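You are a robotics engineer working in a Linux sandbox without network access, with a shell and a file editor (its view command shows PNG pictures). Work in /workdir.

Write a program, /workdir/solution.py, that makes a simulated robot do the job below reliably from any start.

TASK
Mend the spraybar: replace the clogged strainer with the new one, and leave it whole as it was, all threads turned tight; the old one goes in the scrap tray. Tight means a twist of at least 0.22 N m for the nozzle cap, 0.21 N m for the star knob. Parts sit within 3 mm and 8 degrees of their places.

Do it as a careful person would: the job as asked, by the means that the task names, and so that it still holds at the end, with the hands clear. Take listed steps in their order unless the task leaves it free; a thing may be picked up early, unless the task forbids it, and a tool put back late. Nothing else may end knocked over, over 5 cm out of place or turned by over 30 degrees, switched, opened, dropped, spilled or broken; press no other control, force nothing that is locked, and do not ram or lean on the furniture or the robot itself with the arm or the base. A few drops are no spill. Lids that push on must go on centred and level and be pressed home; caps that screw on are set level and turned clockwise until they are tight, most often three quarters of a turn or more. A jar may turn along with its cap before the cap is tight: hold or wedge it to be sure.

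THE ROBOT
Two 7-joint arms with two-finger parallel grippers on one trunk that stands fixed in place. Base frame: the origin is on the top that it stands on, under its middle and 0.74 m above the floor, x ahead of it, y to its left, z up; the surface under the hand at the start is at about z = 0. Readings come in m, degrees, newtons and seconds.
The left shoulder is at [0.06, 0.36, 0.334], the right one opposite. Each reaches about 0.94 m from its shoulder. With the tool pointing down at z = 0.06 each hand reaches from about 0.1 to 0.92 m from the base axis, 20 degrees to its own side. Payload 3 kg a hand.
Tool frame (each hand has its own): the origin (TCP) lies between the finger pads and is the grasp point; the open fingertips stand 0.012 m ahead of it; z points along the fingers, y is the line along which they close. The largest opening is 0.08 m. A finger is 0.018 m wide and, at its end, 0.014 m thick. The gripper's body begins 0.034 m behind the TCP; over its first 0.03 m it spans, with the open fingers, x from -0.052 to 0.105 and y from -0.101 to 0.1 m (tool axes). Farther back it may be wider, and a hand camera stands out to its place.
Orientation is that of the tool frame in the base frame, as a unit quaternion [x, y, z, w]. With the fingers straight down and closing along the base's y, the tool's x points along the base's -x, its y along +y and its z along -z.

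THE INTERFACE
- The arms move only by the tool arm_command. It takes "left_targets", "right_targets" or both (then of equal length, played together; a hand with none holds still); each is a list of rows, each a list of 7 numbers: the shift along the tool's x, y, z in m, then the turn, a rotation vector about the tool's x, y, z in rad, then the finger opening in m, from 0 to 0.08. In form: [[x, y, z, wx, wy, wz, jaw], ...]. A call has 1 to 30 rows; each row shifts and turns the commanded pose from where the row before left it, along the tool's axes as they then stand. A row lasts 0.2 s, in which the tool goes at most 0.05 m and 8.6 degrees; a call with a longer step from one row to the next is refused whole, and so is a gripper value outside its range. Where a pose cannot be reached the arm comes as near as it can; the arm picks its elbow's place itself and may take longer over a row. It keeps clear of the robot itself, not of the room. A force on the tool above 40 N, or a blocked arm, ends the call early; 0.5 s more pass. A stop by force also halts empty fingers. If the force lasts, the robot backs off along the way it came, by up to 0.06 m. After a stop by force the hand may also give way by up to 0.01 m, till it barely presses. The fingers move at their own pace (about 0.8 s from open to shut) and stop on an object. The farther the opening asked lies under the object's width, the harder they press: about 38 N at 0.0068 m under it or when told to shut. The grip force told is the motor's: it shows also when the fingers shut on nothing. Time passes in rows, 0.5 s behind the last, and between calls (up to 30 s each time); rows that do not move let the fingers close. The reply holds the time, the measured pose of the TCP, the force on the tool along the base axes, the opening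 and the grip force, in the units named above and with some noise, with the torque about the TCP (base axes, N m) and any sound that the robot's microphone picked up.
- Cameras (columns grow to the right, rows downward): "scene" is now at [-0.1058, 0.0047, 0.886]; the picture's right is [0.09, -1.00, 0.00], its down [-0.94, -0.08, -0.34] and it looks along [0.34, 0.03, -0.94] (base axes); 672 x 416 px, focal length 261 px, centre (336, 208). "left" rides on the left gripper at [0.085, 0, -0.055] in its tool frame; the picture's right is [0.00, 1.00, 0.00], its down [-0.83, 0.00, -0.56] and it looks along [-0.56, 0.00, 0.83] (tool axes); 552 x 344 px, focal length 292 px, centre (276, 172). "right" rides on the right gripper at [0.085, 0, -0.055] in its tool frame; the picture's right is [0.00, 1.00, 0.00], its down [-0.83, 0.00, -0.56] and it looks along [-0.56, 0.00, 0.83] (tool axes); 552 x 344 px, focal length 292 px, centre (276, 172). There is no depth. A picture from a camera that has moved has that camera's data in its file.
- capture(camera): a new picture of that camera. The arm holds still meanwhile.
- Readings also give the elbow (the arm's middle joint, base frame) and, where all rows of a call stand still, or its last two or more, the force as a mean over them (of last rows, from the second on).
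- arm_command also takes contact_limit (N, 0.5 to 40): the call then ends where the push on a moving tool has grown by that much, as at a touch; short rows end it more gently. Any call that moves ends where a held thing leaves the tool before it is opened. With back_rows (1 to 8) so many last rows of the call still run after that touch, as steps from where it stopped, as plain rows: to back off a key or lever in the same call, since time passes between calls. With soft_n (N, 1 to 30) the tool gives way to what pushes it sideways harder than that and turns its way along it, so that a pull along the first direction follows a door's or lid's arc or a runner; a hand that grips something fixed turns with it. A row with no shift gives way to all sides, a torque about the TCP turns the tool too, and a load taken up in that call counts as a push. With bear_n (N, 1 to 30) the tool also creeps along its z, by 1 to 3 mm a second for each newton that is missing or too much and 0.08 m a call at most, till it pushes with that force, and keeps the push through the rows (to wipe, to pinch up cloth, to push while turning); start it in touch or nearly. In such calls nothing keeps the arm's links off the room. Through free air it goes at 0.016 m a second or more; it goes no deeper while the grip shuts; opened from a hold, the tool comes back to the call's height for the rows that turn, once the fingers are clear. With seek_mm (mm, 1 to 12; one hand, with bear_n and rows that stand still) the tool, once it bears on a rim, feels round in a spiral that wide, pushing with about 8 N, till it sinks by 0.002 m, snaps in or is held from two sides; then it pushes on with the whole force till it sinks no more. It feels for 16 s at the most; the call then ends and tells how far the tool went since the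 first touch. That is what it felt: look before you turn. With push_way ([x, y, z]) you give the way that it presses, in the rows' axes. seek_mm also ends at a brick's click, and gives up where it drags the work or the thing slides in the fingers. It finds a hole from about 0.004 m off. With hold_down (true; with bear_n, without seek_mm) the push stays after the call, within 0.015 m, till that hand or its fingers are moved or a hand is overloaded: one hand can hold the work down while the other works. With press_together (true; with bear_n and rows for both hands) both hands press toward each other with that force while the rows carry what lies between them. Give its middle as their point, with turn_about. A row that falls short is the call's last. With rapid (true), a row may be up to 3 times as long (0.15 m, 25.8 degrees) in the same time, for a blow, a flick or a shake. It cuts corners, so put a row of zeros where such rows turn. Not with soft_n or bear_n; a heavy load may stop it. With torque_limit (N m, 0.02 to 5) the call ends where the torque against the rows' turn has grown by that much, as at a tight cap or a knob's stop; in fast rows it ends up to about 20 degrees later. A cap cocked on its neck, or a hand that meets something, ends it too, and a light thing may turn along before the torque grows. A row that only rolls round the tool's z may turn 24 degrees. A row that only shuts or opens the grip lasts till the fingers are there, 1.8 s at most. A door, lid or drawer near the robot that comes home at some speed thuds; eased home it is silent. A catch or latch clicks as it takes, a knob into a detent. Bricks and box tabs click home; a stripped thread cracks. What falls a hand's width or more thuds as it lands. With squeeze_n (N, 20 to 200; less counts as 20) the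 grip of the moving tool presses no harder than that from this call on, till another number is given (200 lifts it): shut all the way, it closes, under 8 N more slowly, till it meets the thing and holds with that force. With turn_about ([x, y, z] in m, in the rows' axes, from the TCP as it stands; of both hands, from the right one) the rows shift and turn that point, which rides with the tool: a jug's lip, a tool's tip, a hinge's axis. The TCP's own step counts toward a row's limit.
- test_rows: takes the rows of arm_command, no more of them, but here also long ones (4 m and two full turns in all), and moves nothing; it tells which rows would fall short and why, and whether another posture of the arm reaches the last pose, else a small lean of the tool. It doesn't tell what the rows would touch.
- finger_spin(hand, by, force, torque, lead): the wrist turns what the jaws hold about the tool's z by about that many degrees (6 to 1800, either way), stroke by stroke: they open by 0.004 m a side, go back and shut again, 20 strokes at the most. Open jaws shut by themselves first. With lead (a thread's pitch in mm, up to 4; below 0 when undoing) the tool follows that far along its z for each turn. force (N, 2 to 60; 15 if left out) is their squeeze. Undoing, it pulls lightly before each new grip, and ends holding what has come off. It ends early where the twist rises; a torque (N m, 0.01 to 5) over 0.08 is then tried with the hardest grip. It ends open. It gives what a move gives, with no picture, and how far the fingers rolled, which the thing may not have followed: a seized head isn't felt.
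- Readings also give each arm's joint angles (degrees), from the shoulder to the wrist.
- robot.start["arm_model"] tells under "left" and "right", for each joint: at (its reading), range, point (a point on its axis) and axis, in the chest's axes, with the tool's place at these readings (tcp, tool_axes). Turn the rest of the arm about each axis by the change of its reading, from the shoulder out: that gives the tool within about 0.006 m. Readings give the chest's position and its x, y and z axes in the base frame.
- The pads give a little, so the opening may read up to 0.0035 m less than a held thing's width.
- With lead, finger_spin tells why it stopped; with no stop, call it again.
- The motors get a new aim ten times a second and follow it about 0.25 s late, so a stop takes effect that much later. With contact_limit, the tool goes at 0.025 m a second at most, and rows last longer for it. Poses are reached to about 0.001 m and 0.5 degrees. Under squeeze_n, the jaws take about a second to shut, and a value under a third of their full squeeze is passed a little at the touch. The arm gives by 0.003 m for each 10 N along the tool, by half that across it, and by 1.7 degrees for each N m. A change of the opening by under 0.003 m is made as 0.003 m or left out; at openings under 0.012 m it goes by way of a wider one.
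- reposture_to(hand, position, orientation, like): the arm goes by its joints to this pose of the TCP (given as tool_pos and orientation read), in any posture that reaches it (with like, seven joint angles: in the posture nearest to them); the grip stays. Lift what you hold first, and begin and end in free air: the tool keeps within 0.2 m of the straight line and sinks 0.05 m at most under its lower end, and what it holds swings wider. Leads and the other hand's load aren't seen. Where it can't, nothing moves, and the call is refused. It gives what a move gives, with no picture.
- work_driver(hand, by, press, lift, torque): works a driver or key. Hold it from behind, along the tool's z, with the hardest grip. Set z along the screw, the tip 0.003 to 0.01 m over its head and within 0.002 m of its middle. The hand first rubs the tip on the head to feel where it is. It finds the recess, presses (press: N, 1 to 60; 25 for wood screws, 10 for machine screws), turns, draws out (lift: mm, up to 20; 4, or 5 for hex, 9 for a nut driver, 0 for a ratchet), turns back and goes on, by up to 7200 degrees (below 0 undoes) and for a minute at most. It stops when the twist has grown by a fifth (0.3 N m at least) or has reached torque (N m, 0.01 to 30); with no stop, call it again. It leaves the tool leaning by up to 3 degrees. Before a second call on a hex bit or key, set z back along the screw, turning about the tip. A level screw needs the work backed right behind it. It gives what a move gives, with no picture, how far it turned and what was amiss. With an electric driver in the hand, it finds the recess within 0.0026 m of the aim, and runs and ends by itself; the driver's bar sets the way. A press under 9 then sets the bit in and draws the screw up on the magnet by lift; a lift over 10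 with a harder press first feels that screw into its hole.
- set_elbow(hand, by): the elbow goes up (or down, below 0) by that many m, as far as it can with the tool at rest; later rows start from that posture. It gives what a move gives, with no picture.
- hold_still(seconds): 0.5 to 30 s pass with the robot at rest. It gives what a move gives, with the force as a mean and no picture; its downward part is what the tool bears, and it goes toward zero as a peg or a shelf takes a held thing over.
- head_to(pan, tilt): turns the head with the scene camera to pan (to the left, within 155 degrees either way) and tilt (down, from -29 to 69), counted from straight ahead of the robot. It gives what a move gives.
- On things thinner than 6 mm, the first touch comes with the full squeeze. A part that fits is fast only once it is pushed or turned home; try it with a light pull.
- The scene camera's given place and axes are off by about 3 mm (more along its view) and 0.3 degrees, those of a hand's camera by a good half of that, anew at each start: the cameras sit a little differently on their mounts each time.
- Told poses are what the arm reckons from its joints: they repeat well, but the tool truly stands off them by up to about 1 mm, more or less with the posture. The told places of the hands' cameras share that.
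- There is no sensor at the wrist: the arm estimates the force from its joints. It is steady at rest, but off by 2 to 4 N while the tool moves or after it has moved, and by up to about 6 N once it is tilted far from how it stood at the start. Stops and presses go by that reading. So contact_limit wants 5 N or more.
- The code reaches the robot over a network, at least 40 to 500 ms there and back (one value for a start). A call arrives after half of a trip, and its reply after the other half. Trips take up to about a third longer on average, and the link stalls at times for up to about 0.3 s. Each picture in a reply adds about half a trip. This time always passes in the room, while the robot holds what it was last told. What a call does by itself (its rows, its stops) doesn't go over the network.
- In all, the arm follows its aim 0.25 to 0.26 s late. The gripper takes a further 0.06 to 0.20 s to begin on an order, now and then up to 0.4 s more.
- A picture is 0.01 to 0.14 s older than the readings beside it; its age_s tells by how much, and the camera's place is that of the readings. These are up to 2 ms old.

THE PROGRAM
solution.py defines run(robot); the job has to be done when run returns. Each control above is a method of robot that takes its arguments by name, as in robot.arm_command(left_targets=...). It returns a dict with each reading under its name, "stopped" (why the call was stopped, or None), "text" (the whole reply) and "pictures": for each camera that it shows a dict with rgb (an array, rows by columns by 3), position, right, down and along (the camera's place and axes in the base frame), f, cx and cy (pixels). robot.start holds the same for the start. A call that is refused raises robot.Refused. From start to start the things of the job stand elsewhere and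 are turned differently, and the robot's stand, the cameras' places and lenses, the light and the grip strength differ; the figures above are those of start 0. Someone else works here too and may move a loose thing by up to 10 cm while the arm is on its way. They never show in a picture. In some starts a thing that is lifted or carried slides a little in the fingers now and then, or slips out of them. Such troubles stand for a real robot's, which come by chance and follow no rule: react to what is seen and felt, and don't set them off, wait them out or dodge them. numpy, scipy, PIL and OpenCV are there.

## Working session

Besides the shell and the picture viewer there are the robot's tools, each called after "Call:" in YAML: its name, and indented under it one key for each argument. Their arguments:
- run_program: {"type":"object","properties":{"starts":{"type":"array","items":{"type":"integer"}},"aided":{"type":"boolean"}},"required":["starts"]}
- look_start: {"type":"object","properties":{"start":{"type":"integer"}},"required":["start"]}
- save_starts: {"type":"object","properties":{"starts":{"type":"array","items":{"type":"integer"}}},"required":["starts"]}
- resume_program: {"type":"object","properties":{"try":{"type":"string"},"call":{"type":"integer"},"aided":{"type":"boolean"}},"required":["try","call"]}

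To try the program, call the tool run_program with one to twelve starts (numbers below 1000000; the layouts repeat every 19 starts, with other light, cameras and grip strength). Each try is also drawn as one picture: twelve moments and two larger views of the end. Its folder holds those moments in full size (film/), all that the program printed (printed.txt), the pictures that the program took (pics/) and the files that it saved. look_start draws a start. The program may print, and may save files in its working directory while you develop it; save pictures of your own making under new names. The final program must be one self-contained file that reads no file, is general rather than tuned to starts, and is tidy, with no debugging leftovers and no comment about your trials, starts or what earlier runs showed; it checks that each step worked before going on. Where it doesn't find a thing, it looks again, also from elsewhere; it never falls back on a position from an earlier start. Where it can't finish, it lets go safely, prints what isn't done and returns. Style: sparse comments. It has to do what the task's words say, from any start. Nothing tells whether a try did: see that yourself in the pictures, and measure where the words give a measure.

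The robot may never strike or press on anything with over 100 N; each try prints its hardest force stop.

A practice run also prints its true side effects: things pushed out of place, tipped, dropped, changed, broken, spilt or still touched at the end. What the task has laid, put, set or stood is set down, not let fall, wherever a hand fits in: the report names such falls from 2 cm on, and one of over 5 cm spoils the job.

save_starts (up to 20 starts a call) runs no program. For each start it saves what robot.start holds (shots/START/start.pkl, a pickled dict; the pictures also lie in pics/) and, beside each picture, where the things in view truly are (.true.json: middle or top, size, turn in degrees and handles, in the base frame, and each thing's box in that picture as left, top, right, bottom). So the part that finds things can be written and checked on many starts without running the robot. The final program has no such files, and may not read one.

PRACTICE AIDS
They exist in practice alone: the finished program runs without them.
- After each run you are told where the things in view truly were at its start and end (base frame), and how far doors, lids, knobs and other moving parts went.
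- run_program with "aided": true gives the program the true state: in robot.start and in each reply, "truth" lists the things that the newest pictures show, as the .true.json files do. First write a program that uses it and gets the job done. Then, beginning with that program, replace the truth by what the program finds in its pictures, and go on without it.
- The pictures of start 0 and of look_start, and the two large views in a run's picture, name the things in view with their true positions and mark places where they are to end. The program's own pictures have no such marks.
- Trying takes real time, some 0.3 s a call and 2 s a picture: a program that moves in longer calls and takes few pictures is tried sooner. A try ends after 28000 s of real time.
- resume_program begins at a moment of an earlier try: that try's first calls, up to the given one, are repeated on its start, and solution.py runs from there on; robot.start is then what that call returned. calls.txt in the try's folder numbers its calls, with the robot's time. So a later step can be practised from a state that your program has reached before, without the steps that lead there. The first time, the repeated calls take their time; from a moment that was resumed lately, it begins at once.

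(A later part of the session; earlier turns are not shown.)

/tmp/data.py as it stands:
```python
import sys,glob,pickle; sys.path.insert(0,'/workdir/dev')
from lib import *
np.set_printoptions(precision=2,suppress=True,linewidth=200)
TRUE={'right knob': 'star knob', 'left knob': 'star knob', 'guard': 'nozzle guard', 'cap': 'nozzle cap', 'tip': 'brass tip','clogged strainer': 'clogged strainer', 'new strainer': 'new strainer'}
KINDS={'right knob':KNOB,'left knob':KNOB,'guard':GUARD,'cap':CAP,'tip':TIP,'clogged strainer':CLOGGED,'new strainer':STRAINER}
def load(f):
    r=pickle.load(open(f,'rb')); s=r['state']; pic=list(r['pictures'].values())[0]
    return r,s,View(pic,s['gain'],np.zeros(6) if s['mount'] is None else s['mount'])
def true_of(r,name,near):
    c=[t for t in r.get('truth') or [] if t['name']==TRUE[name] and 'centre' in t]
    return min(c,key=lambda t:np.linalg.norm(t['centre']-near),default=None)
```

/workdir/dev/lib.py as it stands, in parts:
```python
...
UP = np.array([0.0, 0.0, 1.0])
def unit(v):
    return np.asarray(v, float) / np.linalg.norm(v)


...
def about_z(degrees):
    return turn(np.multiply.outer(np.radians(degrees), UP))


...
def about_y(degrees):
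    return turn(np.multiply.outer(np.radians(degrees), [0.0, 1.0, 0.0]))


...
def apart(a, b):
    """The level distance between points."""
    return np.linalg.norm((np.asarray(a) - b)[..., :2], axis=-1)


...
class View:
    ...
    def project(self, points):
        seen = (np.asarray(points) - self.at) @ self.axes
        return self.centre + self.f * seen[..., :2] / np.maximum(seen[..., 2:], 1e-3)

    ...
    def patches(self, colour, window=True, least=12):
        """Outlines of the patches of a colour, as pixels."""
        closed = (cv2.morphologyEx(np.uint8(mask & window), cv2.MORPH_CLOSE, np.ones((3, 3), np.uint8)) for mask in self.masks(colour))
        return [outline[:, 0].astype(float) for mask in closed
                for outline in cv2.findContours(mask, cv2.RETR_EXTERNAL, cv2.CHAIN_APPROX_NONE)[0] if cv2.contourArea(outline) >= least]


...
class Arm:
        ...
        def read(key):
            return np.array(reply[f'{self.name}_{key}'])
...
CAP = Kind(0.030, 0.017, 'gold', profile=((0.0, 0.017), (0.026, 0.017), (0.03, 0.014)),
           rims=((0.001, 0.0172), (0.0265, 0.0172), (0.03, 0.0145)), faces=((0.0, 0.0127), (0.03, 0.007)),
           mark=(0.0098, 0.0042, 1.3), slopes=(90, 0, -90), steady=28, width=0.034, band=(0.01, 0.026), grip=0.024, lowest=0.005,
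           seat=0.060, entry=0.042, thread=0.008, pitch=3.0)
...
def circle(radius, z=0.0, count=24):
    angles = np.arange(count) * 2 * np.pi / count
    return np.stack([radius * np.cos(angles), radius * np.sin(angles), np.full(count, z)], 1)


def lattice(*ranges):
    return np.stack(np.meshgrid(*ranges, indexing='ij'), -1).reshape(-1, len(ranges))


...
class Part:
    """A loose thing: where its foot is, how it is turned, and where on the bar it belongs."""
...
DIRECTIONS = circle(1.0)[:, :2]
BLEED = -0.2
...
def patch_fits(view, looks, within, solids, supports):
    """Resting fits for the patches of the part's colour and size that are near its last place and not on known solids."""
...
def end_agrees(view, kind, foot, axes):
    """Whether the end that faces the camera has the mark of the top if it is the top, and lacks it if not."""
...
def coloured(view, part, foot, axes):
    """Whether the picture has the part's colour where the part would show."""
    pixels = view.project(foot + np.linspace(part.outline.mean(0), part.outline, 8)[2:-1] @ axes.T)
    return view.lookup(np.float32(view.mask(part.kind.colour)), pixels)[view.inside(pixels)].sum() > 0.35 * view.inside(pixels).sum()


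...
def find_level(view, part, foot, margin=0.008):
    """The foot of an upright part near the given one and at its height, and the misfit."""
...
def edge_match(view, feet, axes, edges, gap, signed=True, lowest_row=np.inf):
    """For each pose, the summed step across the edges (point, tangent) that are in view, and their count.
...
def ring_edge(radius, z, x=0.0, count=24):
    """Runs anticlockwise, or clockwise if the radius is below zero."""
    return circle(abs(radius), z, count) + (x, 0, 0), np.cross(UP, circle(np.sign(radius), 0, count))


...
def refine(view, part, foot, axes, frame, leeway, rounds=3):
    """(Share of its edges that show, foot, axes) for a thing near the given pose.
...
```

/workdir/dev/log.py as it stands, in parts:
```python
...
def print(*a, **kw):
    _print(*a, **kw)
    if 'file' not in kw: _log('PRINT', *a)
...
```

```bash
cd /workdir && export OMP_NUM_THREADS=1 && cat /tmp/lg.sh; sh /tmp/lg.sh 040_start216 220 | head -80; cat /tmp/crop.py
python - <<'E'
import pickle,collections
rows=pickle.load(open('/tmp/capset.pkl','rb'))
print(collections.Counter((('up' if r[1]<20 else 'inv' if r[1]>160 else 'side'),'near' if r[3]<0.2 else 'far') for r in rows))
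for r in rows:
    if 20<r[1]<160: print(r[0],r[1],r[2].round(3),round(r[3],2),r[4].round())
E
```

```text
# compact log: lg.sh run [grep -v pattern]
grep -v "spin \|calibrated\|? test\|on seat .* True\|PRINT the" runs/$1/log.txt | sed 's/  */ /g; s/\[ /[/g; s/ \]/]/g' | awk '{k=$3" "$4" "$5" "$NF; if ($0 ~ /spot .* False$/) {n++; next} if (n) {print "   (" n " x spot False)"; n=0} print}' | cut -c1-${2:-150}
[302 838] == STEP 9 fit the cap
[304 842] hover cap ('r [0.323 0.037 0.058] yaw -152 tilt -0 roll -0', 'jaw 0.046', '', '')
[305 842] spot cap True [0.323 0.035 0.03] err [0.2 0.2 0.] lean 180/180
[308 850] hover cap ('r [0.326 0.038 0.054] yaw 32 tilt 45 roll 0', 'jaw 0.046', '', 'relay')
[309 850] spot cap True [0.323 0.035 0.03] err [0.2 0.4 0.4] lean 180/180
[325 858] ! go park ['the right forearm leant on something, up to 16 N', 'stopped in row 16 (right hand): the arm was blocked (forearm on something outside); the co']
[330 876] hold cap r [0.451 0.221 0.041] yaw 2 tilt -35 roll 0 op 0.0333 dz -26.9 err [-0.7 0.1 0.3] lean 100/101
[339 886] spot cap True [0.438 0.218 0.017] err [-4.9 0.1 -0.] lean 90/90
[341 888] hover cap ('r [0.453 0.219 0.056] yaw 2 tilt -8 roll -0', 'jaw 0.046', '', 'relay')
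[342 888] spot cap True [0.436 0.218 0.017] err [-2.7 0.3 -0.] lean 90/90
[351 896] hold cap r [0.451 0.219 0.035] yaw 2 tilt -8 roll -0 op 0.0331 dz -20.2 err [-3.1 -0.8 1.9] lean 90/90
[360 901] hold cap r [0.372 0.333 0.039] yaw -28 tilt -8 roll -0 op 0.0331 dz -21.3 err [-2.9 1.5 1.] lean 90/90
[369 911] spot cap True [0.359 0.34 0.016] err [-2.5 1.2 1.] lean 90/90
[371 917] hover cap ('r [0.375 0.331 0.055] yaw 151 tilt -27 roll 0', 'jaw 0.046', '', 'relay')
[372 917] spot cap True [0.378 0.33 0.017] err [5. -3.4 -0.] lean 90/90
[374 924] hover cap ('r [0.363 0.338 0.056] yaw -28 tilt -8 roll 0', 'jaw 0.046', '', 'relay')
[375 924] spot cap True [0.359 0.34 0.017] err [-2.5 0.7 -0.] lean 90/90
[377 931] hover cap ('r [0.376 0.331 0.056] yaw 153 tilt -27 roll -0', 'jaw 0.046', '', 'relay')
[378 931] spot cap True [0.378 0.33 0.017] err [4.9 -3.2 -0.] lean 90/90
[380 938] hover cap ('r [0.363 0.338 0.057] yaw -29 tilt -8 roll 0', 'jaw 0.046', '', 'relay')
[381 938] spot cap True [0.359 0.34 0.017] err [-2.2 0.9 -0.] lean 90/90
[383 945] hover cap ('r [0.375 0.332 0.056] yaw 153 tilt -27 roll 0', 'jaw 0.046', '', 'relay')
[384 945] spot cap True [0.378 0.33 0.017] err [5. -3. -0.] lean 90/90
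[387 953] hover cap ('r [0.363 0.338 0.057] yaw -27 tilt -8 roll 0', 'jaw 0.046', '', 'relay')
[388 953] spot cap True [0.359 0.34 0.017] err [-2.2 0.9 -0.] lean 90/90
[390 960] hover cap ('r [0.374 0.331 0.056] yaw 152 tilt -27 roll -0', 'jaw 0.046', '', 'relay')
[391 960] spot cap True [0.378 0.33 0.017] err [5. -3.1 -0.] lean 90/90
[393 966] hover cap ('r [0.363 0.338 0.057] yaw -29 tilt -8 roll 0', 'jaw 0.046', '', 'relay')
[394 966] spot cap True [0.359 0.34 0.017] err [-2.7 0.9 -0.] lean 90/90
[396 973] hover cap ('r [0.375 0.331 0.055] yaw 152 tilt -27 roll -0', 'jaw 0.046', '', 'relay')
[397 973] spot cap True [0.366 0.336 0.03] err [3.8 -2.5 2.] lean 180/90
[399 975] hover cap ('r [0.37 0.336 0.056] yaw 171 tilt -27 roll -0', 'jaw 0.046', '', 'relay')
[400 975] spot cap True [0.379 0.33 0.017] err [4.4 -2.2 -0.] lean 90/90
[403 983] hover cap ('r [0.363 0.337 0.056] yaw -26 tilt -8 roll -0', 'jaw 0.046', '', 'relay')
[404 983] spot cap True [0.359 0.34 0.017] err [-2.3 1. -0.] lean 90/90
[406 990] hover cap ('r [0.374 0.331 0.056] yaw 151 tilt -27 roll 0', 'jaw 0.046', '', 'relay')
[407 990] spot cap True [0.378 0.33 0.017] err [5.3 -2.8 -0.] lean 90/90
[409 997] hover cap ('r [0.363 0.337 0.057] yaw -28 tilt -8 roll 0', 'jaw 0.046', '', 'relay')
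[410 997] spot cap True [0.359 0.34 0.017] err [-2.2 0.9 -0.] lean 90/90
[412 1004] hover cap ('r [0.374 0.331 0.056] yaw 152 tilt -27 roll 0', 'jaw 0.046', '', 'relay')
[413 1004] spot cap True [0.379 0.33 0.017] err [4.4 -2.9 -0.] lean 90/90
[413 1004] PRINT Stopped: could not grip the cap. Not done: fit the cap
[416 1014] cpu 9 s
exec(open('/tmp/data.py').read())
from PIL import Image
# crop.py name pkls...
name=sys.argv[1]; ims=[]
for f in sys.argv[2:]:
    r,s,v=load(f); q=s['parts'][name]
    c=[t for t in r['truth'] if t['name']==TRUE[name] and 'centre' in t]
    if not c: continue
    t=min(c,key=lambda t:np.linalg.norm(v.project(np.array(t['centre']))-[276,190])+999*(t['centre'][2]>.06))
    px=v.project(np.array(t['centre'])); d=np.linalg.norm(t['centre']-v.at); h=int(.04*v.f/d)
    im=cv2.resize(cv2.getRectSubPix(np.ascontiguousarray(list(r['pictures'].values())[0]['rgb']),(2*h,2*h),tuple(map(float,px))),(190,190),interpolation=cv2.INTER_CUBIC)
    cv2.putText(im,'%s %d'%(f.split('/')[-1][:9],t['tilt']),(2,12),0,.4,(255,0,255),1); ims.append(im)
while len(ims)%7: ims.append(ims[0]*0)
Image.fromarray(np.vstack([np.hstack(ims[i:i+7]) for i in range(0,len(ims),7)])).save('/tmp/a.png')
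Counter({('up', 'near'): 82, ('inv', 'near'): 61, ('up', 'far'): 27, ('side', 'near'): 18, ('inv', 'far'): 14})
runs/039_start216/s338_take.pkl 90 [0.427 0.258 0.017] 0.13 [277. 234.]
runs/040_start216/s339_set_down.pkl 90 [0.448 0.219 0.017] 0.11 [274. 167.]
runs/040_start216/s342_take.pkl 90 [0.448 0.219 0.017] 0.12 [277. 194.]
runs/040_start216/s369_set_down.pkl 90 [0.37  0.334 0.017] 0.12 [274. 199.]
runs/040_start216/s372_take.pkl 90 [0.37  0.334 0.017] 0.12 [275. 193.]
runs/040_start216/s375_take.pkl 90 [0.37  0.334 0.017] 0.13 [275. 214.]
runs/040_start216/s378_take.pkl 90 [0.37  0.334 0.017] 0.12 [276. 192.]
runs/040_start216/s381_take.pkl 90 [0.37  0.334 0.017] 0.13 [276. 213.]
runs/040_start216/s384_take.pkl 90 [0.37  0.334 0.017] 0.12 [276. 193.]
runs/040_start216/s388_take.pkl 90 [0.37  0.334 0.017] 0.13 [276. 212.]
runs/040_start216/s391_take.pkl 90 [0.37  0.334 0.017] 0.12 [275. 191.]
runs/040_start216/s394_take.pkl 90 [0.37  0.334 0.017] 0.13 [276. 212.]
runs/040_start216/s397_take.pkl 90 [0.37  0.334 0.017] 0.12 [275. 193.]
runs/040_start216/s400_take.pkl 90 [0.37  0.334 0.017] 0.11 [279. 185.]
runs/040_start216/s404_take.pkl 90 [0.37  0.334 0.017] 0.13 [278. 214.]
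runs/040_start216/s407_take.pkl 90 [0.37  0.334 0.017] 0.12 [274. 193.]
runs/040_start216/s410_take.pkl 90 [0.37  0.334 0.017] 0.13 [277. 213.]
runs/040_start216/s413_take.pkl 90 [0.37  0.334 0.017] 0.12 [274. 191.]
```

```bash
cd /workdir && export OMP_NUM_THREADS=1 && cat > /tmp/cap6.py <<'E'
exec(open('/tmp/data.py').read())
from PIL import Image
rows=pickle.load(open('/tmp/capset.pkl','rb'))
sel=[r for r in rows if 20<r[1]<160][:6]+[r for r in rows if r[1]>160 and r[3]<.2][::25]+[r for r in rows if r[1]<20 and r[3]<.2][::30]
ims=[]
for f,tilt,c,d,px in sel[:12]:
    r,s,v=load(f); h=int(.03*v.f/d); S=360
    im=cv2.resize(cv2.getRectSubPix(np.ascontiguousarray(list(r['pictures'].values())[0]['rgb']),(2*h,2*h),tuple(map(float,v.project(c)))),(S,S),interpolation=cv2.INTER_CUBIC)
    cv2.putText(im,'%s %d'%(f.split('/')[-1][:9],tilt),(2,12),0,.4,(255,0,255),1); ims.append(im)
while len(ims)%4: ims.append(ims[0]*0)
Image.fromarray(np.vstack([np.hstack(ims[i:i+4]) for i in range(0,len(ims),4)])).save('/tmp/a.png')
r=pickle.load(open('runs/040_start216/s372_take.pkl','rb'))
print([t for t in r['truth'] if t['name']=='nozzle cap'])
E
python /tmp/cap6.py
```

```text
[{'name': 'nozzle cap', 'centre': [0.26, 0.235, 0.075], 'size': [0.034, 0.034, 0.029], 'yaw': -90.0, 'tilt': 0, 'foot_top_z': [0.061, 0.09]}, {'name': 'nozzle cap', 'centre': [0.37, 0.334, 0.017], 'size': [0.034, 0.034, 0.029], 'yaw': -118.0, 'tilt': 90, 'foot_top_z': [-0.005, 0.039]}, {'name': 'nozzle cap', 'centre': [0.26, 0.055, 0.075], 'size': [0.034, 0.034, 0.029], 'yaw': -90.0, 'tilt': 0, 'foot_top_z': [0.061, 0.09]}, {'name': 'nozzle cap', 'centre': [0.26, -0.035, 0.075], 'size': [0.034, 0.034, 0.029], 'yaw': -90.0, 'tilt': 0, 'foot_top_z': [0.061, 0.09]}]
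```

View /tmp/a.png

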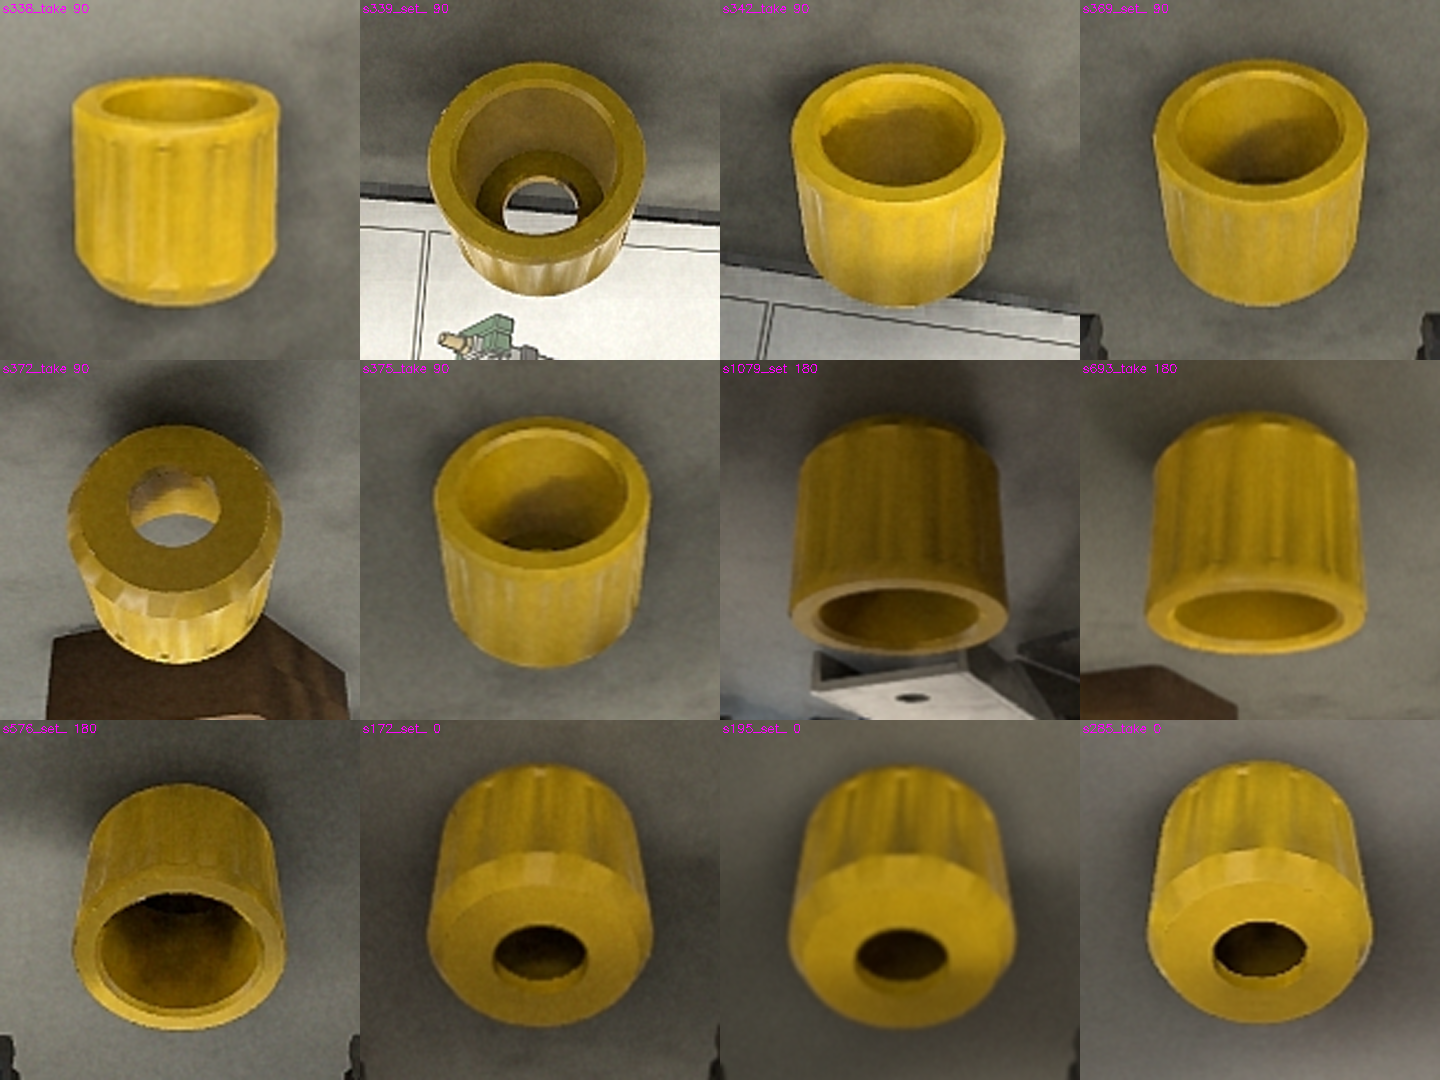

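```bash
cd /workdir && export OMP_NUM_THREADS=1 && cat > /tmp/cap7.py <<'E'
exec(open('/tmp/data.py').read())
rows=pickle.load(open('/tmp/capset.pkl','rb'))
near=[r for r in rows if r[3]<.2]
sel=[r for r in near if 20<r[1]<160][:8]+[r for r in near if r[1]>160][::6]+[r for r in near if r[1]<20][::8]
D=[]
for f,tilt,c,d,px in sel:
    r,s,v=load(f); part=Part('cap',CAP,c*[1,1,0])
    patch=max(v.patches('gold'),key=lambda p:-np.linalg.norm(p.mean(0)-px)+min(len(p),100))
    t=[t for t in r['truth'] if t['name']=='nozzle cap' and t['centre'][2]<.02][0]
    yaw=0
    if 20<tilt<160: yaw=dict(s338=None).get('x') or (182 if 's33' in f or 's34' in f else 152)
    D.append((f,tilt,c,v,(patch@DIRECTIONS.T).max(0),yaw)); print(f,tilt,t['yaw'],c)
def misses(x,show=False):
    h,r,mz,mr,tz,tr=x[:6]; out=[]
    outline=np.vstack([circle(q,z,48) for z,q in ((0,mr),(mz,r),(tz,r),(h,tr))])
    for k,(f,tilt,c,v,reach,yaw) in enumerate(D):
        dx,dy,dyaw=x[6+3*k:9+3*k]
        axes=about_z(yaw+dyaw*1000)@about_y(tilt); mid=np.r_[c[0]+dx,c[1]+dy,r if tilt==90 else h/2]
        m=(v.project(mid+(outline-h/2*UP)@axes.T)@DIRECTIONS.T).max(0)+BLEED-reach
        out.append(np.r_[m,dyaw*10])
        if show: print(f[5:],tilt,round(np.abs(m).mean(),2),(np.array([dx,dy,dyaw])*1e3).round(1))
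    return np.concatenate(out)
x0=np.r_[.03,.017,.001,.016,.026,.014,np.zeros(3*len(D))]
x=least_squares(misses,x0,x_scale=.001,loss='soft_l1').x
print((x[:6]*1e3).round(2)); misses(x,True)
E
python /tmp/cap7.py
```

```text
runs/039_start216/s338_take.pkl 90 -126.0 [0.43 0.26 0.02]
runs/040_start216/s339_set_down.pkl 90 -88.0 [0.45 0.22 0.02]
runs/040_start216/s342_take.pkl 90 -88.0 [0.45 0.22 0.02]
runs/040_start216/s369_set_down.pkl 90 -118.0 [0.37 0.33 0.02]
runs/040_start216/s372_take.pkl 90 -118.0 [0.37 0.33 0.02]
runs/040_start216/s375_take.pkl 90 -118.0 [0.37 0.33 0.02]
runs/040_start216/s378_take.pkl 90 -118.0 [0.37 0.33 0.02]
runs/040_start216/s381_take.pkl 90 -118.0 [0.37 0.33 0.02]
runs/032_start12/s1079_set_down.pkl 180 23.0 [0.36 0.26 0.01]
runs/032_start12/s777_set_down.pkl 180 23.0 [0.36 0.26 0.01]
runs/032_start12/s934_set_down.pkl 180 24.0 [0.36 0.26 0.01]
runs/032_start17/s603_take.pkl 180 43.0 [0.18 0.2  0.01]
runs/032_start17/s690_take.pkl 180 43.0 [0.18 0.2  0.01]
runs/032_start17/s814_take.pkl 180 73.0 [0.16 0.2  0.01]
runs/032_start17/s944_take.pkl 180 73.0 [0.18 0.2  0.01]
runs/038_start216/s334_set_down.pkl 180 -31.0 [0.36 0.06 0.01]
runs/038_start216/s496_set_down.pkl 180 19.0 [0.36 0.16 0.01]
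runs/038_start216/s781_set_down.pkl 180 -158.0 [0.36 0.16 0.01]
runs/040_start216/s305_take.pkl 180 -31.0 [0.32 0.04 0.01]
runs/024_start0/s172_set_down.pkl 0 171.0 [0.12 0.1  0.01]
runs/025_start7/s217_take.pkl 0 41.0 [0.2  0.13 0.01]
runs/026_start104/s295_take.pkl 0 -109.0 [0.16 0.16 0.01]
runs/026_start110/s388_take.pkl 0 -129.0 [0.2  0.08 0.01]
runs/026_start98/s192_set_down.pkl 0 60.0 [0.3  0.08 0.01]
runs/033_start202/s200_set_down.pkl 0 -120.0 [0.12 0.12 0.01]
runs/033_start206/s177_set_down.pkl 0 151.0 [0.16 0.04 0.01]
runs/033_start209/s283_take.pkl 0 -70.0 [0.12 0.12 0.01]
runs/038_start212/s320_take.pkl 0 150.0 [0.3  0.08 0.01]
runs/038_start217/s297_take.pkl 0 -110.0 [0.2  0.08 0.01]
runs/038_start221/s300_take.pkl 0 -120.0 [0.12 0.12 0.01]
[30.67 16.87  2.63 14.75 26.43 14.02]
039_start216/s338_take.pkl 90 1.14 [ -1.   -0.  -38.9]
040_start216/s339_set_down.pkl 90 0.3 [ 1.1 -0.2 -0.2]
040_start216/s342_take.pkl 90 0.68 [ 0.3 -0.2  0.2]
040_start216/s369_set_down.pkl 90 0.74 [-0.2  0.4 -0. ]
040_start216/s372_take.pkl 90 0.67 [-3.3  2.5  0.1]
040_start216/s375_take.pkl 90 0.51 [-0.   0.6  0.1]
040_start216/s378_take.pkl 90 0.81 [-3.2  2.2 -0.4]
040_start216/s381_take.pkl 90 0.59 [-0.4  0.4  0.4]
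032_start12/s1079_set_down.pkl 180 0.63 [0.5 0.8 0.5]
032_start12/s777_set_down.pkl 180 0.69 [ 1.  -0.2 -9.6]
032_start12/s934_set_down.pkl 180 0.64 [ 0.9  0.7 -2.7]
032_start17/s603_take.pkl 180 0.53 [ 0.2 -1.1  4.4]
032_start17/s690_take.pkl 180 0.51 [ 0.  -1.7  1.4]
032_start17/s814_take.pkl 180 0.55 [ 0.4 -1.7 -8.7]
032_start17/s944_take.pkl 180 0.58 [-0.4 -1.2  3.7]
038_start216/s334_set_down.pkl 180 0.46 [-0.2 -0.3  4.2]
038_start216/s496_set_down.pkl 180 0.45 [ 0.1 -0.6  1.4]
038_start216/s781_set_down.pkl 180 0.44 [ 0.1 -0.3  0.2]
040_start216/s305_take.pkl 180 0.31 [-0.3 -0.2 -2.1]
024_start0/s172_set_down.pkl 0 0.31 [-1.6 -0.2  2.3]
025_start7/s217_take.pkl 0 0.26 [-0.5 -0.3 -0.5]
026_start104/s295_take.pkl 0 0.52 [-0.9 -0.   3.1]
026_start110/s388_take.pkl 0 0.24 [-0.5  0.3  0.3]
026_start98/s192_set_down.pkl 0 0.22 [0.1 0.3 1. ]
033_start202/s200_set_down.pkl 0 0.37 [-1.8 -0.1 12.2]
033_start206/s177_set_down.pkl 0 0.28 [-0.6  0.5  0.5]
033_start209/s283_take.pkl 0 0.42 [-0.4 -0.   3. ]
038_start212/s320_take.pkl 0 0.26 [ 0.6  0.4 -0.7]
038_start217/s297_take.pkl 0 0.19 [-0.7 -0.  -0.3]
038_start221/s300_take.pkl 0 0.33 [-1.1  0.2 -1. ]
```

```bash
cd /workdir && export OMP_NUM_THREADS=1 && sed -i "s/if 20<tilt<160: yaw=.*/if 20<tilt<160: yaw=t['yaw']+90/; s/; print(f,tilt,t\['yaw'\],c)//" /tmp/cap7.py && python /tmp/cap7.py
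```

```text
[30.55 16.89  2.15 14.95 25.98 14.01]
039_start216/s338_take.pkl 90 0.9 [-0.3 -0.5 -0.8]
040_start216/s339_set_down.pkl 90 0.28 [ 3.1 -0.1 -0.2]
040_start216/s342_take.pkl 90 0.27 [ 1.8 -0.2  0.1]
040_start216/s369_set_down.pkl 90 0.38 [ 1.1 -0.3 -0.1]
040_start216/s372_take.pkl 90 0.6 [-1.5  1.6  0. ]
040_start216/s375_take.pkl 90 0.26 [ 1.3 -0.1  0.1]
040_start216/s378_take.pkl 90 0.74 [-1.5  1.3 -0.4]
040_start216/s381_take.pkl 90 0.29 [ 0.9 -0.3  0.3]
032_start12/s1079_set_down.pkl 180 0.56 [ 0.5  0.8 -0.4]
032_start12/s777_set_down.pkl 180 0.61 [ 1.1 -0.1 -2.1]
032_start12/s934_set_down.pkl 180 0.58 [1.  0.7 0.6]
032_start17/s603_take.pkl 180 0.44 [ 0.2 -1.2 -0.4]
032_start17/s690_take.pkl 180 0.44 [ 0.  -1.8 -0.9]
032_start17/s814_take.pkl 180 0.47 [ 0.4 -1.7 -0.9]
032_start17/s944_take.pkl 180 0.49 [-0.4 -1.2  1.2]
038_start216/s334_set_down.pkl 180 0.55 [-0.1 -0.3 -3. ]
038_start216/s496_set_down.pkl 180 0.52 [ 0.3 -0.6 -2.8]
038_start216/s781_set_down.pkl 180 0.52 [ 0.3 -0.3  0.2]
040_start216/s305_take.pkl 180 0.35 [-0.2 -0.1 -2. ]
024_start0/s172_set_down.pkl 0 0.3 [-1.4 -0.2  2.2]
025_start7/s217_take.pkl 0 0.23 [-0.2 -0.3  0. ]
026_start104/s295_take.pkl 0 0.54 [-0.7 -0.1  2.1]
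026_start110/s388_take.pkl 0 0.31 [-0.2  0.2  0.2]
026_start98/s192_set_down.pkl 0 0.19 [-0.2  0.3 -0.1]
033_start202/s200_set_down.pkl 0 0.39 [-1.5 -0.1 -2.9]
033_start206/s177_set_down.pkl 0 0.3 [-0.4  0.4 -0.7]
033_start209/s283_take.pkl 0 0.46 [-0.2  0.1  0.2]
038_start212/s320_take.pkl 0 0.23 [ 0.4  0.5 -0.8]
038_start217/s297_take.pkl 0 0.2 [-0.5 -0.1 -1. ]
038_start221/s300_take.pkl 0 0.33 [-0.9  0.1 -1. ]
```

```bash
cd /workdir && export OMP_NUM_THREADS=1 && cat >> /tmp/cap7.py <<'E'
from PIL import Image
h,r_,mz,mr,tz,tr=x[:6]; ims=[]
for k in (0,1,2,4,8,11,15,18,19,23,26,29):
    f,tilt,c,v,reach,yaw=D[k]; dx,dy,dyaw=x[6+3*k:9+3*k]; r=pickle.load(open(f,'rb'))
    axes=about_z(yaw+dyaw*1000)@about_y(tilt); mid=np.r_[c[0]+dx,c[1]+dy,r_ if tilt==90 else h/2]
    px=v.project(mid); H=int(.027*v.f/np.linalg.norm(mid-v.at)); S=360
    im=cv2.resize(cv2.getRectSubPix(np.ascontiguousarray(list(r['pictures'].values())[0]['rgb']),(2*H,2*H),tuple(map(float,px))),(S,S),interpolation=cv2.INTER_CUBIC)
    for (z,q),col in zip(((0,mr),(mz,r_),(tz,r_),(h,tr),(0,.0127),(h,.007)),((255,0,0),(0,255,0),(0,255,255),(255,0,255),(0,0,255),(255,255,255))):
        for u in (v.project(mid+(circle(q,z,60)-h/2*UP)@axes.T)-px)*S/(2*H)+S/2-.5: cv2.circle(im,tuple(int(round(a)) for a in u),1,col,-1)
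    ims.append(im)
Image.fromarray(np.vstack([np.hstack(ims[i:i+4]) for i in range(0,len(ims),4)])).save('/tmp/a.png')
E
python /tmp/cap7.py >/dev/null
```

```text
(no output)
```

View /tmp/a.png

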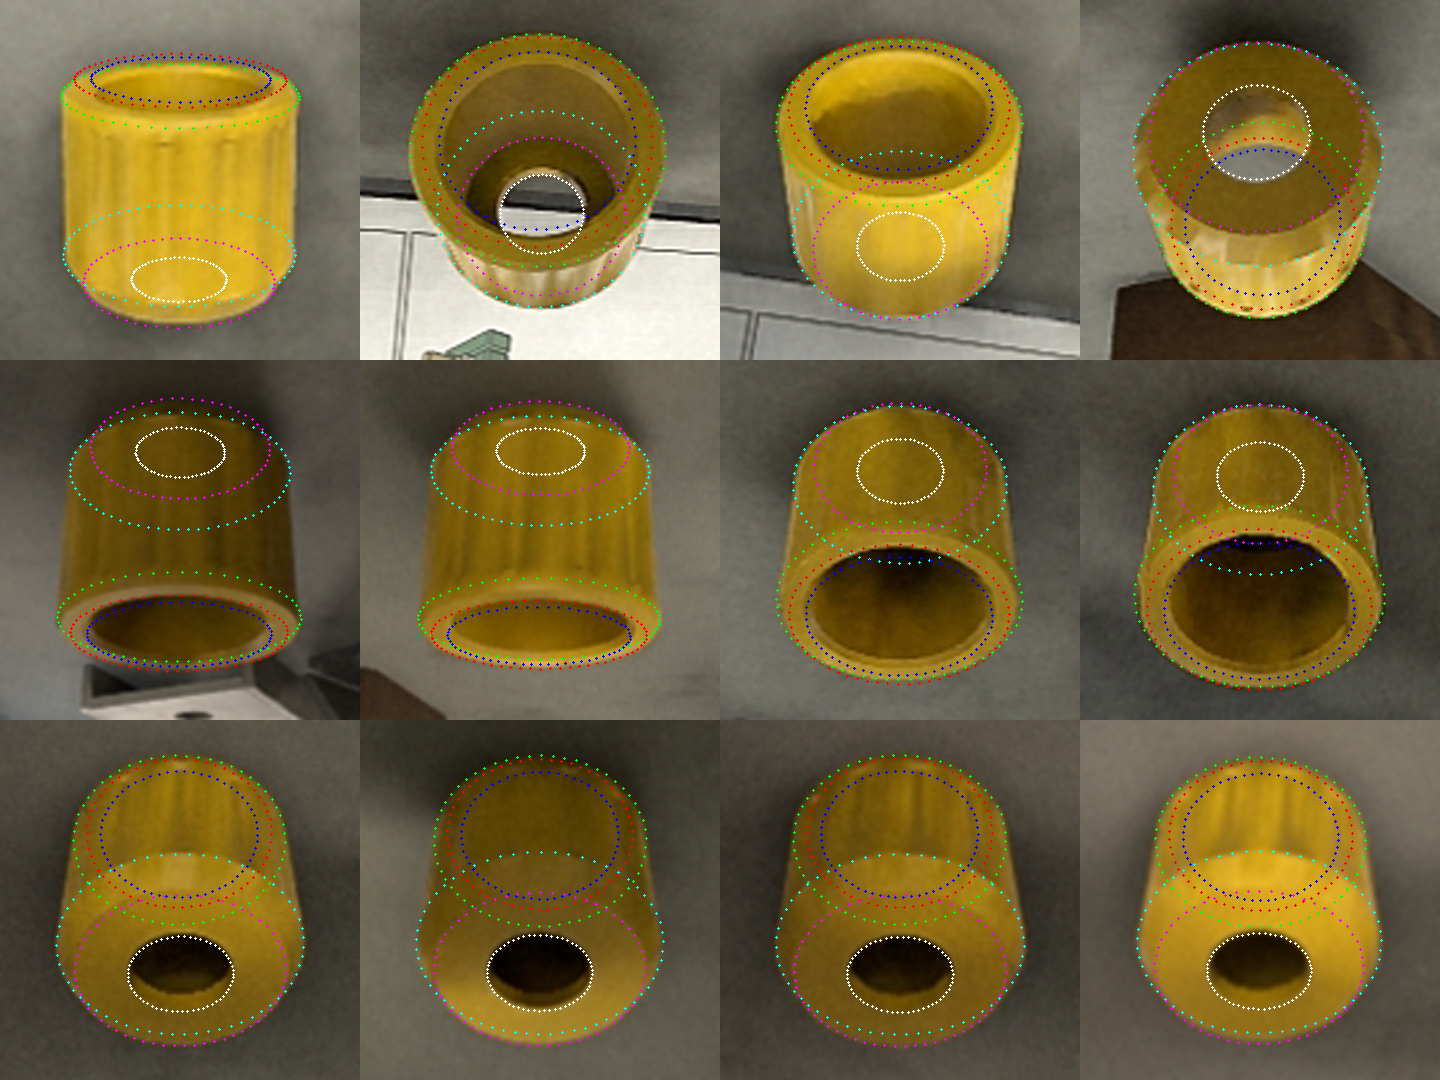

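```bash
cd /workdir && export OMP_NUM_THREADS=1 && python - <<'E'
import pickle,collections
rows=pickle.load(open('/tmp/capset.pkl','rb'))
print(collections.Counter((r[1],float(r[2][2])) for r in rows))
r=pickle.load(open(rows[0][0],'rb')); print([t for t in r['truth'] if t['name']=='nozzle cap'])
s=open('/tmp/cap7.py').read()
s=s.replace("r if tilt==90 else h/2]","r if tilt==90 else h/2+x[-1]*(tilt<20)]").replace("r_ if tilt==90 else h/2]","r_ if tilt==90 else h/2+x[-1]*(tilt<20)]").replace("np.zeros(3*len(D))]","np.zeros(3*len(D)+1)]").replace("print((x[:6]*1e3).round(2))","print((x[:6]*1e3).round(2),x[-1]*1e3)")
open('/tmp/cap7.py','w').write(s)
E
python /tmp/cap7.py
```

```text
Counter({(0, 0.015): 109, (180, 0.015): 75, (90, 0.017): 18})
[{'name': 'nozzle cap', 'centre': [0.12, 0.1, 0.015], 'size': [0.034, 0.034, 0.029], 'yaw': 171.0, 'tilt': 0, 'foot_top_z': [0.0, 0.029]}]
[30.2  16.86  1.69 15.6  25.25 13.64] 1.204779140036339
039_start216/s338_take.pkl 90 0.69 [ 0.  -0.8 -0.7]
040_start216/s339_set_down.pkl 90 0.33 [ 3.5 -0.1 -0.2]
040_start216/s342_take.pkl 90 0.18 [ 2.2 -0.1  0.1]
040_start216/s369_set_down.pkl 90 0.24 [ 1.5 -0.5 -0.1]
040_start216/s372_take.pkl 90 0.69 [-1.   1.3  0.1]
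040_start216/s375_take.pkl 90 0.17 [ 1.7 -0.3  0. ]
040_start216/s378_take.pkl 90 0.83 [-1.   1.  -0.3]
040_start216/s381_take.pkl 90 0.2 [ 1.3 -0.5  0.2]
032_start12/s1079_set_down.pkl 180 0.52 [ 0.8  1.2 -1.7]
032_start12/s777_set_down.pkl 180 0.56 [ 1.3  0.2 -2.9]
032_start12/s934_set_down.pkl 180 0.55 [ 1.2  1.1 -0.8]
032_start17/s603_take.pkl 180 0.42 [ 0.1 -1.5 -0.3]
032_start17/s690_take.pkl 180 0.43 [-0.2 -2.1 -0.9]
032_start17/s814_take.pkl 180 0.38 [ 0.5 -2.1 -1. ]
032_start17/s944_take.pkl 180 0.42 [-0.5 -1.6  1.2]
038_start216/s334_set_down.pkl 180 0.52 [ 0.2 -0.1 -1.2]
038_start216/s496_set_down.pkl 180 0.53 [ 0.5 -0.6 -2.8]
038_start216/s781_set_down.pkl 180 0.53 [ 0.5 -0.3  0.2]
040_start216/s305_take.pkl 180 0.34 [ 0.   0.  -1.9]
024_start0/s172_set_down.pkl 0 0.22 [-1.9 -0.2  1.1]
025_start7/s217_take.pkl 0 0.37 [-0.9 -0.4  0.2]
026_start104/s295_take.pkl 0 0.43 [-1.2  0.1 -0. ]
026_start110/s388_take.pkl 0 0.33 [-0.7  0.4  0.3]
026_start98/s192_set_down.pkl 0 0.25 [0.3 0.3 0.3]
033_start202/s200_set_down.pkl 0 0.3 [-2.  -0.1 -2.9]
033_start206/s177_set_down.pkl 0 0.25 [-0.8  0.6  0. ]
033_start209/s283_take.pkl 0 0.36 [-0.7 -0.1  0.3]
038_start212/s320_take.pkl 0 0.24 [ 0.9  0.4 -0.7]
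038_start217/s297_take.pkl 0 0.23 [-0.9  0.  -0.3]
038_start221/s300_take.pkl 0 0.41 [-1.3  0.2 -1. ]
```

```bash
cd /workdir && export OMP_NUM_THREADS=1 && cat > /tmp/cap8.py <<'E'
exec(open('/tmp/data.py').read())
import collections, lib
rows=pickle.load(open('/tmp/capset.pkl','rb'))
SH=lattice(*[np.arange(-3,4)*.0005]*2,[0])
out=[]
for prof in (CAP.profile,((0.0, 0.0158), (0.0015, 0.0169), (0.0255, 0.0169), (0.03, 0.0138))):
  K=replace(CAP,profile=prof); res=[]
  for f,tilt,c,d,px in rows:
    if tilt<20 and d<.2 and int(px[0])%2: continue
    r,s,view=load(f); part=Part('cap',K,c*[1,1,0])
    t=[t for t in r['truth'] if t['name']=='nozzle cap' and t['centre'][2]<.02][0]
    true=(about_z(t['yaw']+90)@about_y(tilt))[:,2]
    fits=sorted(patch_fits(view,part,0.1,[],[]),key=lambda x:x[0]); uniq=[]
    for x in fits:
        if x[0]<1.6 and all(x[2][:,2]@u[2][:,2]<.9 for u in uniq) and coloured(view,part,*x[1:]): uniq.append(x)
    L=[]
    for m,foot,axes in uniq:
        match,f2,_=refine(view,part,foot,axes,np.eye(3),[.001,.001,.001,0],2)
        front=unit(view.at-foot-.015*axes[:,2])@axes[:,2]; z=.03*(front>0)
        own,other=(edge_match(view,foot+SH@axes.T,axes[None],ring_edge(q,z),1.5,signed=False)[0].max()/24 for q in ((.007,.0127) if front>0 else (.0127,.007)))
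        L.append((m,match,own,other,abs(front),axes[:,2]@true,np.linalg.norm(c-foot-.015*axes[:,2])*1e3,end_agrees(view,K,foot,axes),abs(axes[2,2])))
    res.append((f,tilt,d,np.array(L)))
  out.append(res)
pickle.dump(out,open('/tmp/cap8.pkl','wb'))
E
time python /tmp/cap8.py
cat > /tmp/cap9.py <<'E'
import pickle,numpy as np,collections
np.set_printoptions(precision=2,suppress=True)
for out in pickle.load(open('/tmp/cap8.pkl','rb')):
  base=lambda L:L[:,0]+.6-1.2*L[:,1]
  for name,rule in dict(plain=base,bright=lambda L:base(L)+9*(L[:,7]==0),veto=lambda L:base(L)+9*((L[:,2]<L[:,3])&(L[:,4]>.25)),
      mixed=lambda L:base(L)+9*np.where(L[:,8]>.9,L[:,7]==0,(L[:,2]<L[:,3])&(L[:,4]>.25)),
      ring=lambda L:base(L)-1.0*(L[:,2]-L[:,3])*(L[:,4]>.25)).items():
    n=collections.Counter()
    for f,tilt,d,L in out:
        if not len(L): continue
        s=rule(L); k=s.argmin()
        n[('up' if tilt<20 else 'inv' if tilt>160 else 'side')+('N' if d<.2 else 'F')+(' miss' if s[k]>1.2 else '' if L[k,5]>.9 else ' BAD')]+=1
    print(name,sorted(n.items()))
  print()
E
python /tmp/cap9.py
```

```text
plain [('invF', 13), ('invN', 40), ('invN BAD', 21), ('sideN', 18), ('upF', 26), ('upN', 37)]
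bright [('invF', 12), ('invF miss', 1), ('invN', 61), ('sideN', 10), ('sideN BAD', 8), ('upF', 26), ('upN', 36), ('upN BAD', 1)]
veto [('invF', 13), ('invN', 60), ('invN BAD', 1), ('sideN', 18), ('upF', 26), ('upN', 37)]
mixed [('invF', 12), ('invF miss', 1), ('invN', 61), ('sideN', 18), ('upF', 26), ('upN', 36), ('upN BAD', 1)]
ring [('invF', 13), ('invN', 53), ('invN BAD', 8), ('sideN', 18), ('upF', 26), ('upN', 37)]

plain [('invF', 13), ('invN', 47), ('invN BAD', 14), ('sideN', 17), ('sideN BAD', 1), ('upF', 26), ('upN', 37)]
bright [('invF', 12), ('invF BAD', 1), ('invN', 61), ('sideN', 10), ('sideN BAD', 8), ('upF', 26), ('upN', 37)]
veto [('invF', 13), ('invN', 61), ('sideN', 17), ('sideN BAD', 1), ('upF', 26), ('upN', 37)]
mixed [('invF', 12), ('invF BAD', 1), ('invN', 61), ('sideN', 17), ('sideN BAD', 1), ('upF', 26), ('upN', 37)]
ring [('invF', 13), ('invN', 61), ('sideN', 17), ('sideN BAD', 1), ('upF', 26), ('upN', 37)]

real	0m43.384s
user	0m42.633s
sys	0m0.401s
```

```bash
cd /workdir && export OMP_NUM_THREADS=1 && cat > /tmp/cap10.py <<'E'
exec(open('/tmp/data.py').read())
rows=[]
for f in sorted(glob.glob('runs/0[23]*/s*_straddle.pkl')):
    r,s,v=load(f)
    if not r.get('truth') or s['parts']['cap'][3] is None or not s['parts']['cap'][2]: continue
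    seat=s['parts']['cap'][3]
    if apart(seat,s['p'])>.01: continue
    t=true_of(r,'cap',seat); row=[]
    for prof in (CAP.profile,((0.0, 0.0158), (0.0015, 0.0169), (0.0255, 0.0169), (0.03, 0.0138)),((0.0, 0.0162), (0.001, 0.017), (0.026, 0.017), (0.03, 0.014))):
        place,m=find_level(v,Part('cap',replace(CAP,profile=prof)),seat,.008)
        row+=[m,*((place-t['centre'])@s['R'])[:2]*1e3]
    rows.append(row)
rows=np.array(rows); print(len(rows)); print(rows.mean(0)); print(rows.std(0))
E
python /tmp/cap10.py; python - <<'E'
import pickle,numpy as np
np.set_printoptions(precision=2,suppress=True)
for out in pickle.load(open('/tmp/cap8.pkl','rb')):
    for f,tilt,d,L in out:
        s=L[:,0]+.6-1.2*L[:,1]+9*((L[:,2]<L[:,3])&(L[:,4]>.25)) if len(L) else None
        if len(L) and L[s.argmin(),5]<.9: print(f,tilt); print(L)
E
```

```text
43
[ 0.69 -1.11  0.07  0.9  -0.31  0.1   0.76 -0.6   0.08]
[0.12 0.54 0.45 0.17 0.54 0.44 0.13 0.54 0.45]
runs/039_start216/s308_take.pkl 180
[[ 0.52  0.5   0.6   0.56  0.43 -1.    4.36  0.    1.  ]
 [ 0.77  0.6   0.78  0.59  0.44  1.    0.71  1.    1.  ]
 [ 1.16  0.35  0.2   0.57  0.88 -0.    2.99  0.    0.  ]
 [ 1.16  0.42  0.49  0.19  0.89 -0.    2.69  1.    0.  ]
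 [ 1.28  0.39  0.65  0.49  0.01 -0.    2.66  1.    0.  ]
 [ 1.28  0.43  0.49  0.46  0.01 -0.    2.89  1.    0.  ]]
runs/040_start216/s397_take.pkl 90
[[ 0.95  0.49  0.53  0.25  0.43 -0.    4.64  1.    1.  ]
 [ 0.99  0.36  0.55  0.5   0.18  0.19  2.8   1.    0.  ]
 [ 1.03  0.55  0.77  0.49  0.9   0.99  1.14  0.    0.  ]
 [ 1.04  0.48  0.37  0.75  0.9  -0.99  4.13  1.    0.  ]
 [ 1.09  0.35  0.27  0.6   0.42  0.    7.38  0.    1.  ]
 [ 1.2   0.4   0.47  0.47  0.21 -0.21  2.62  1.    0.  ]]
```

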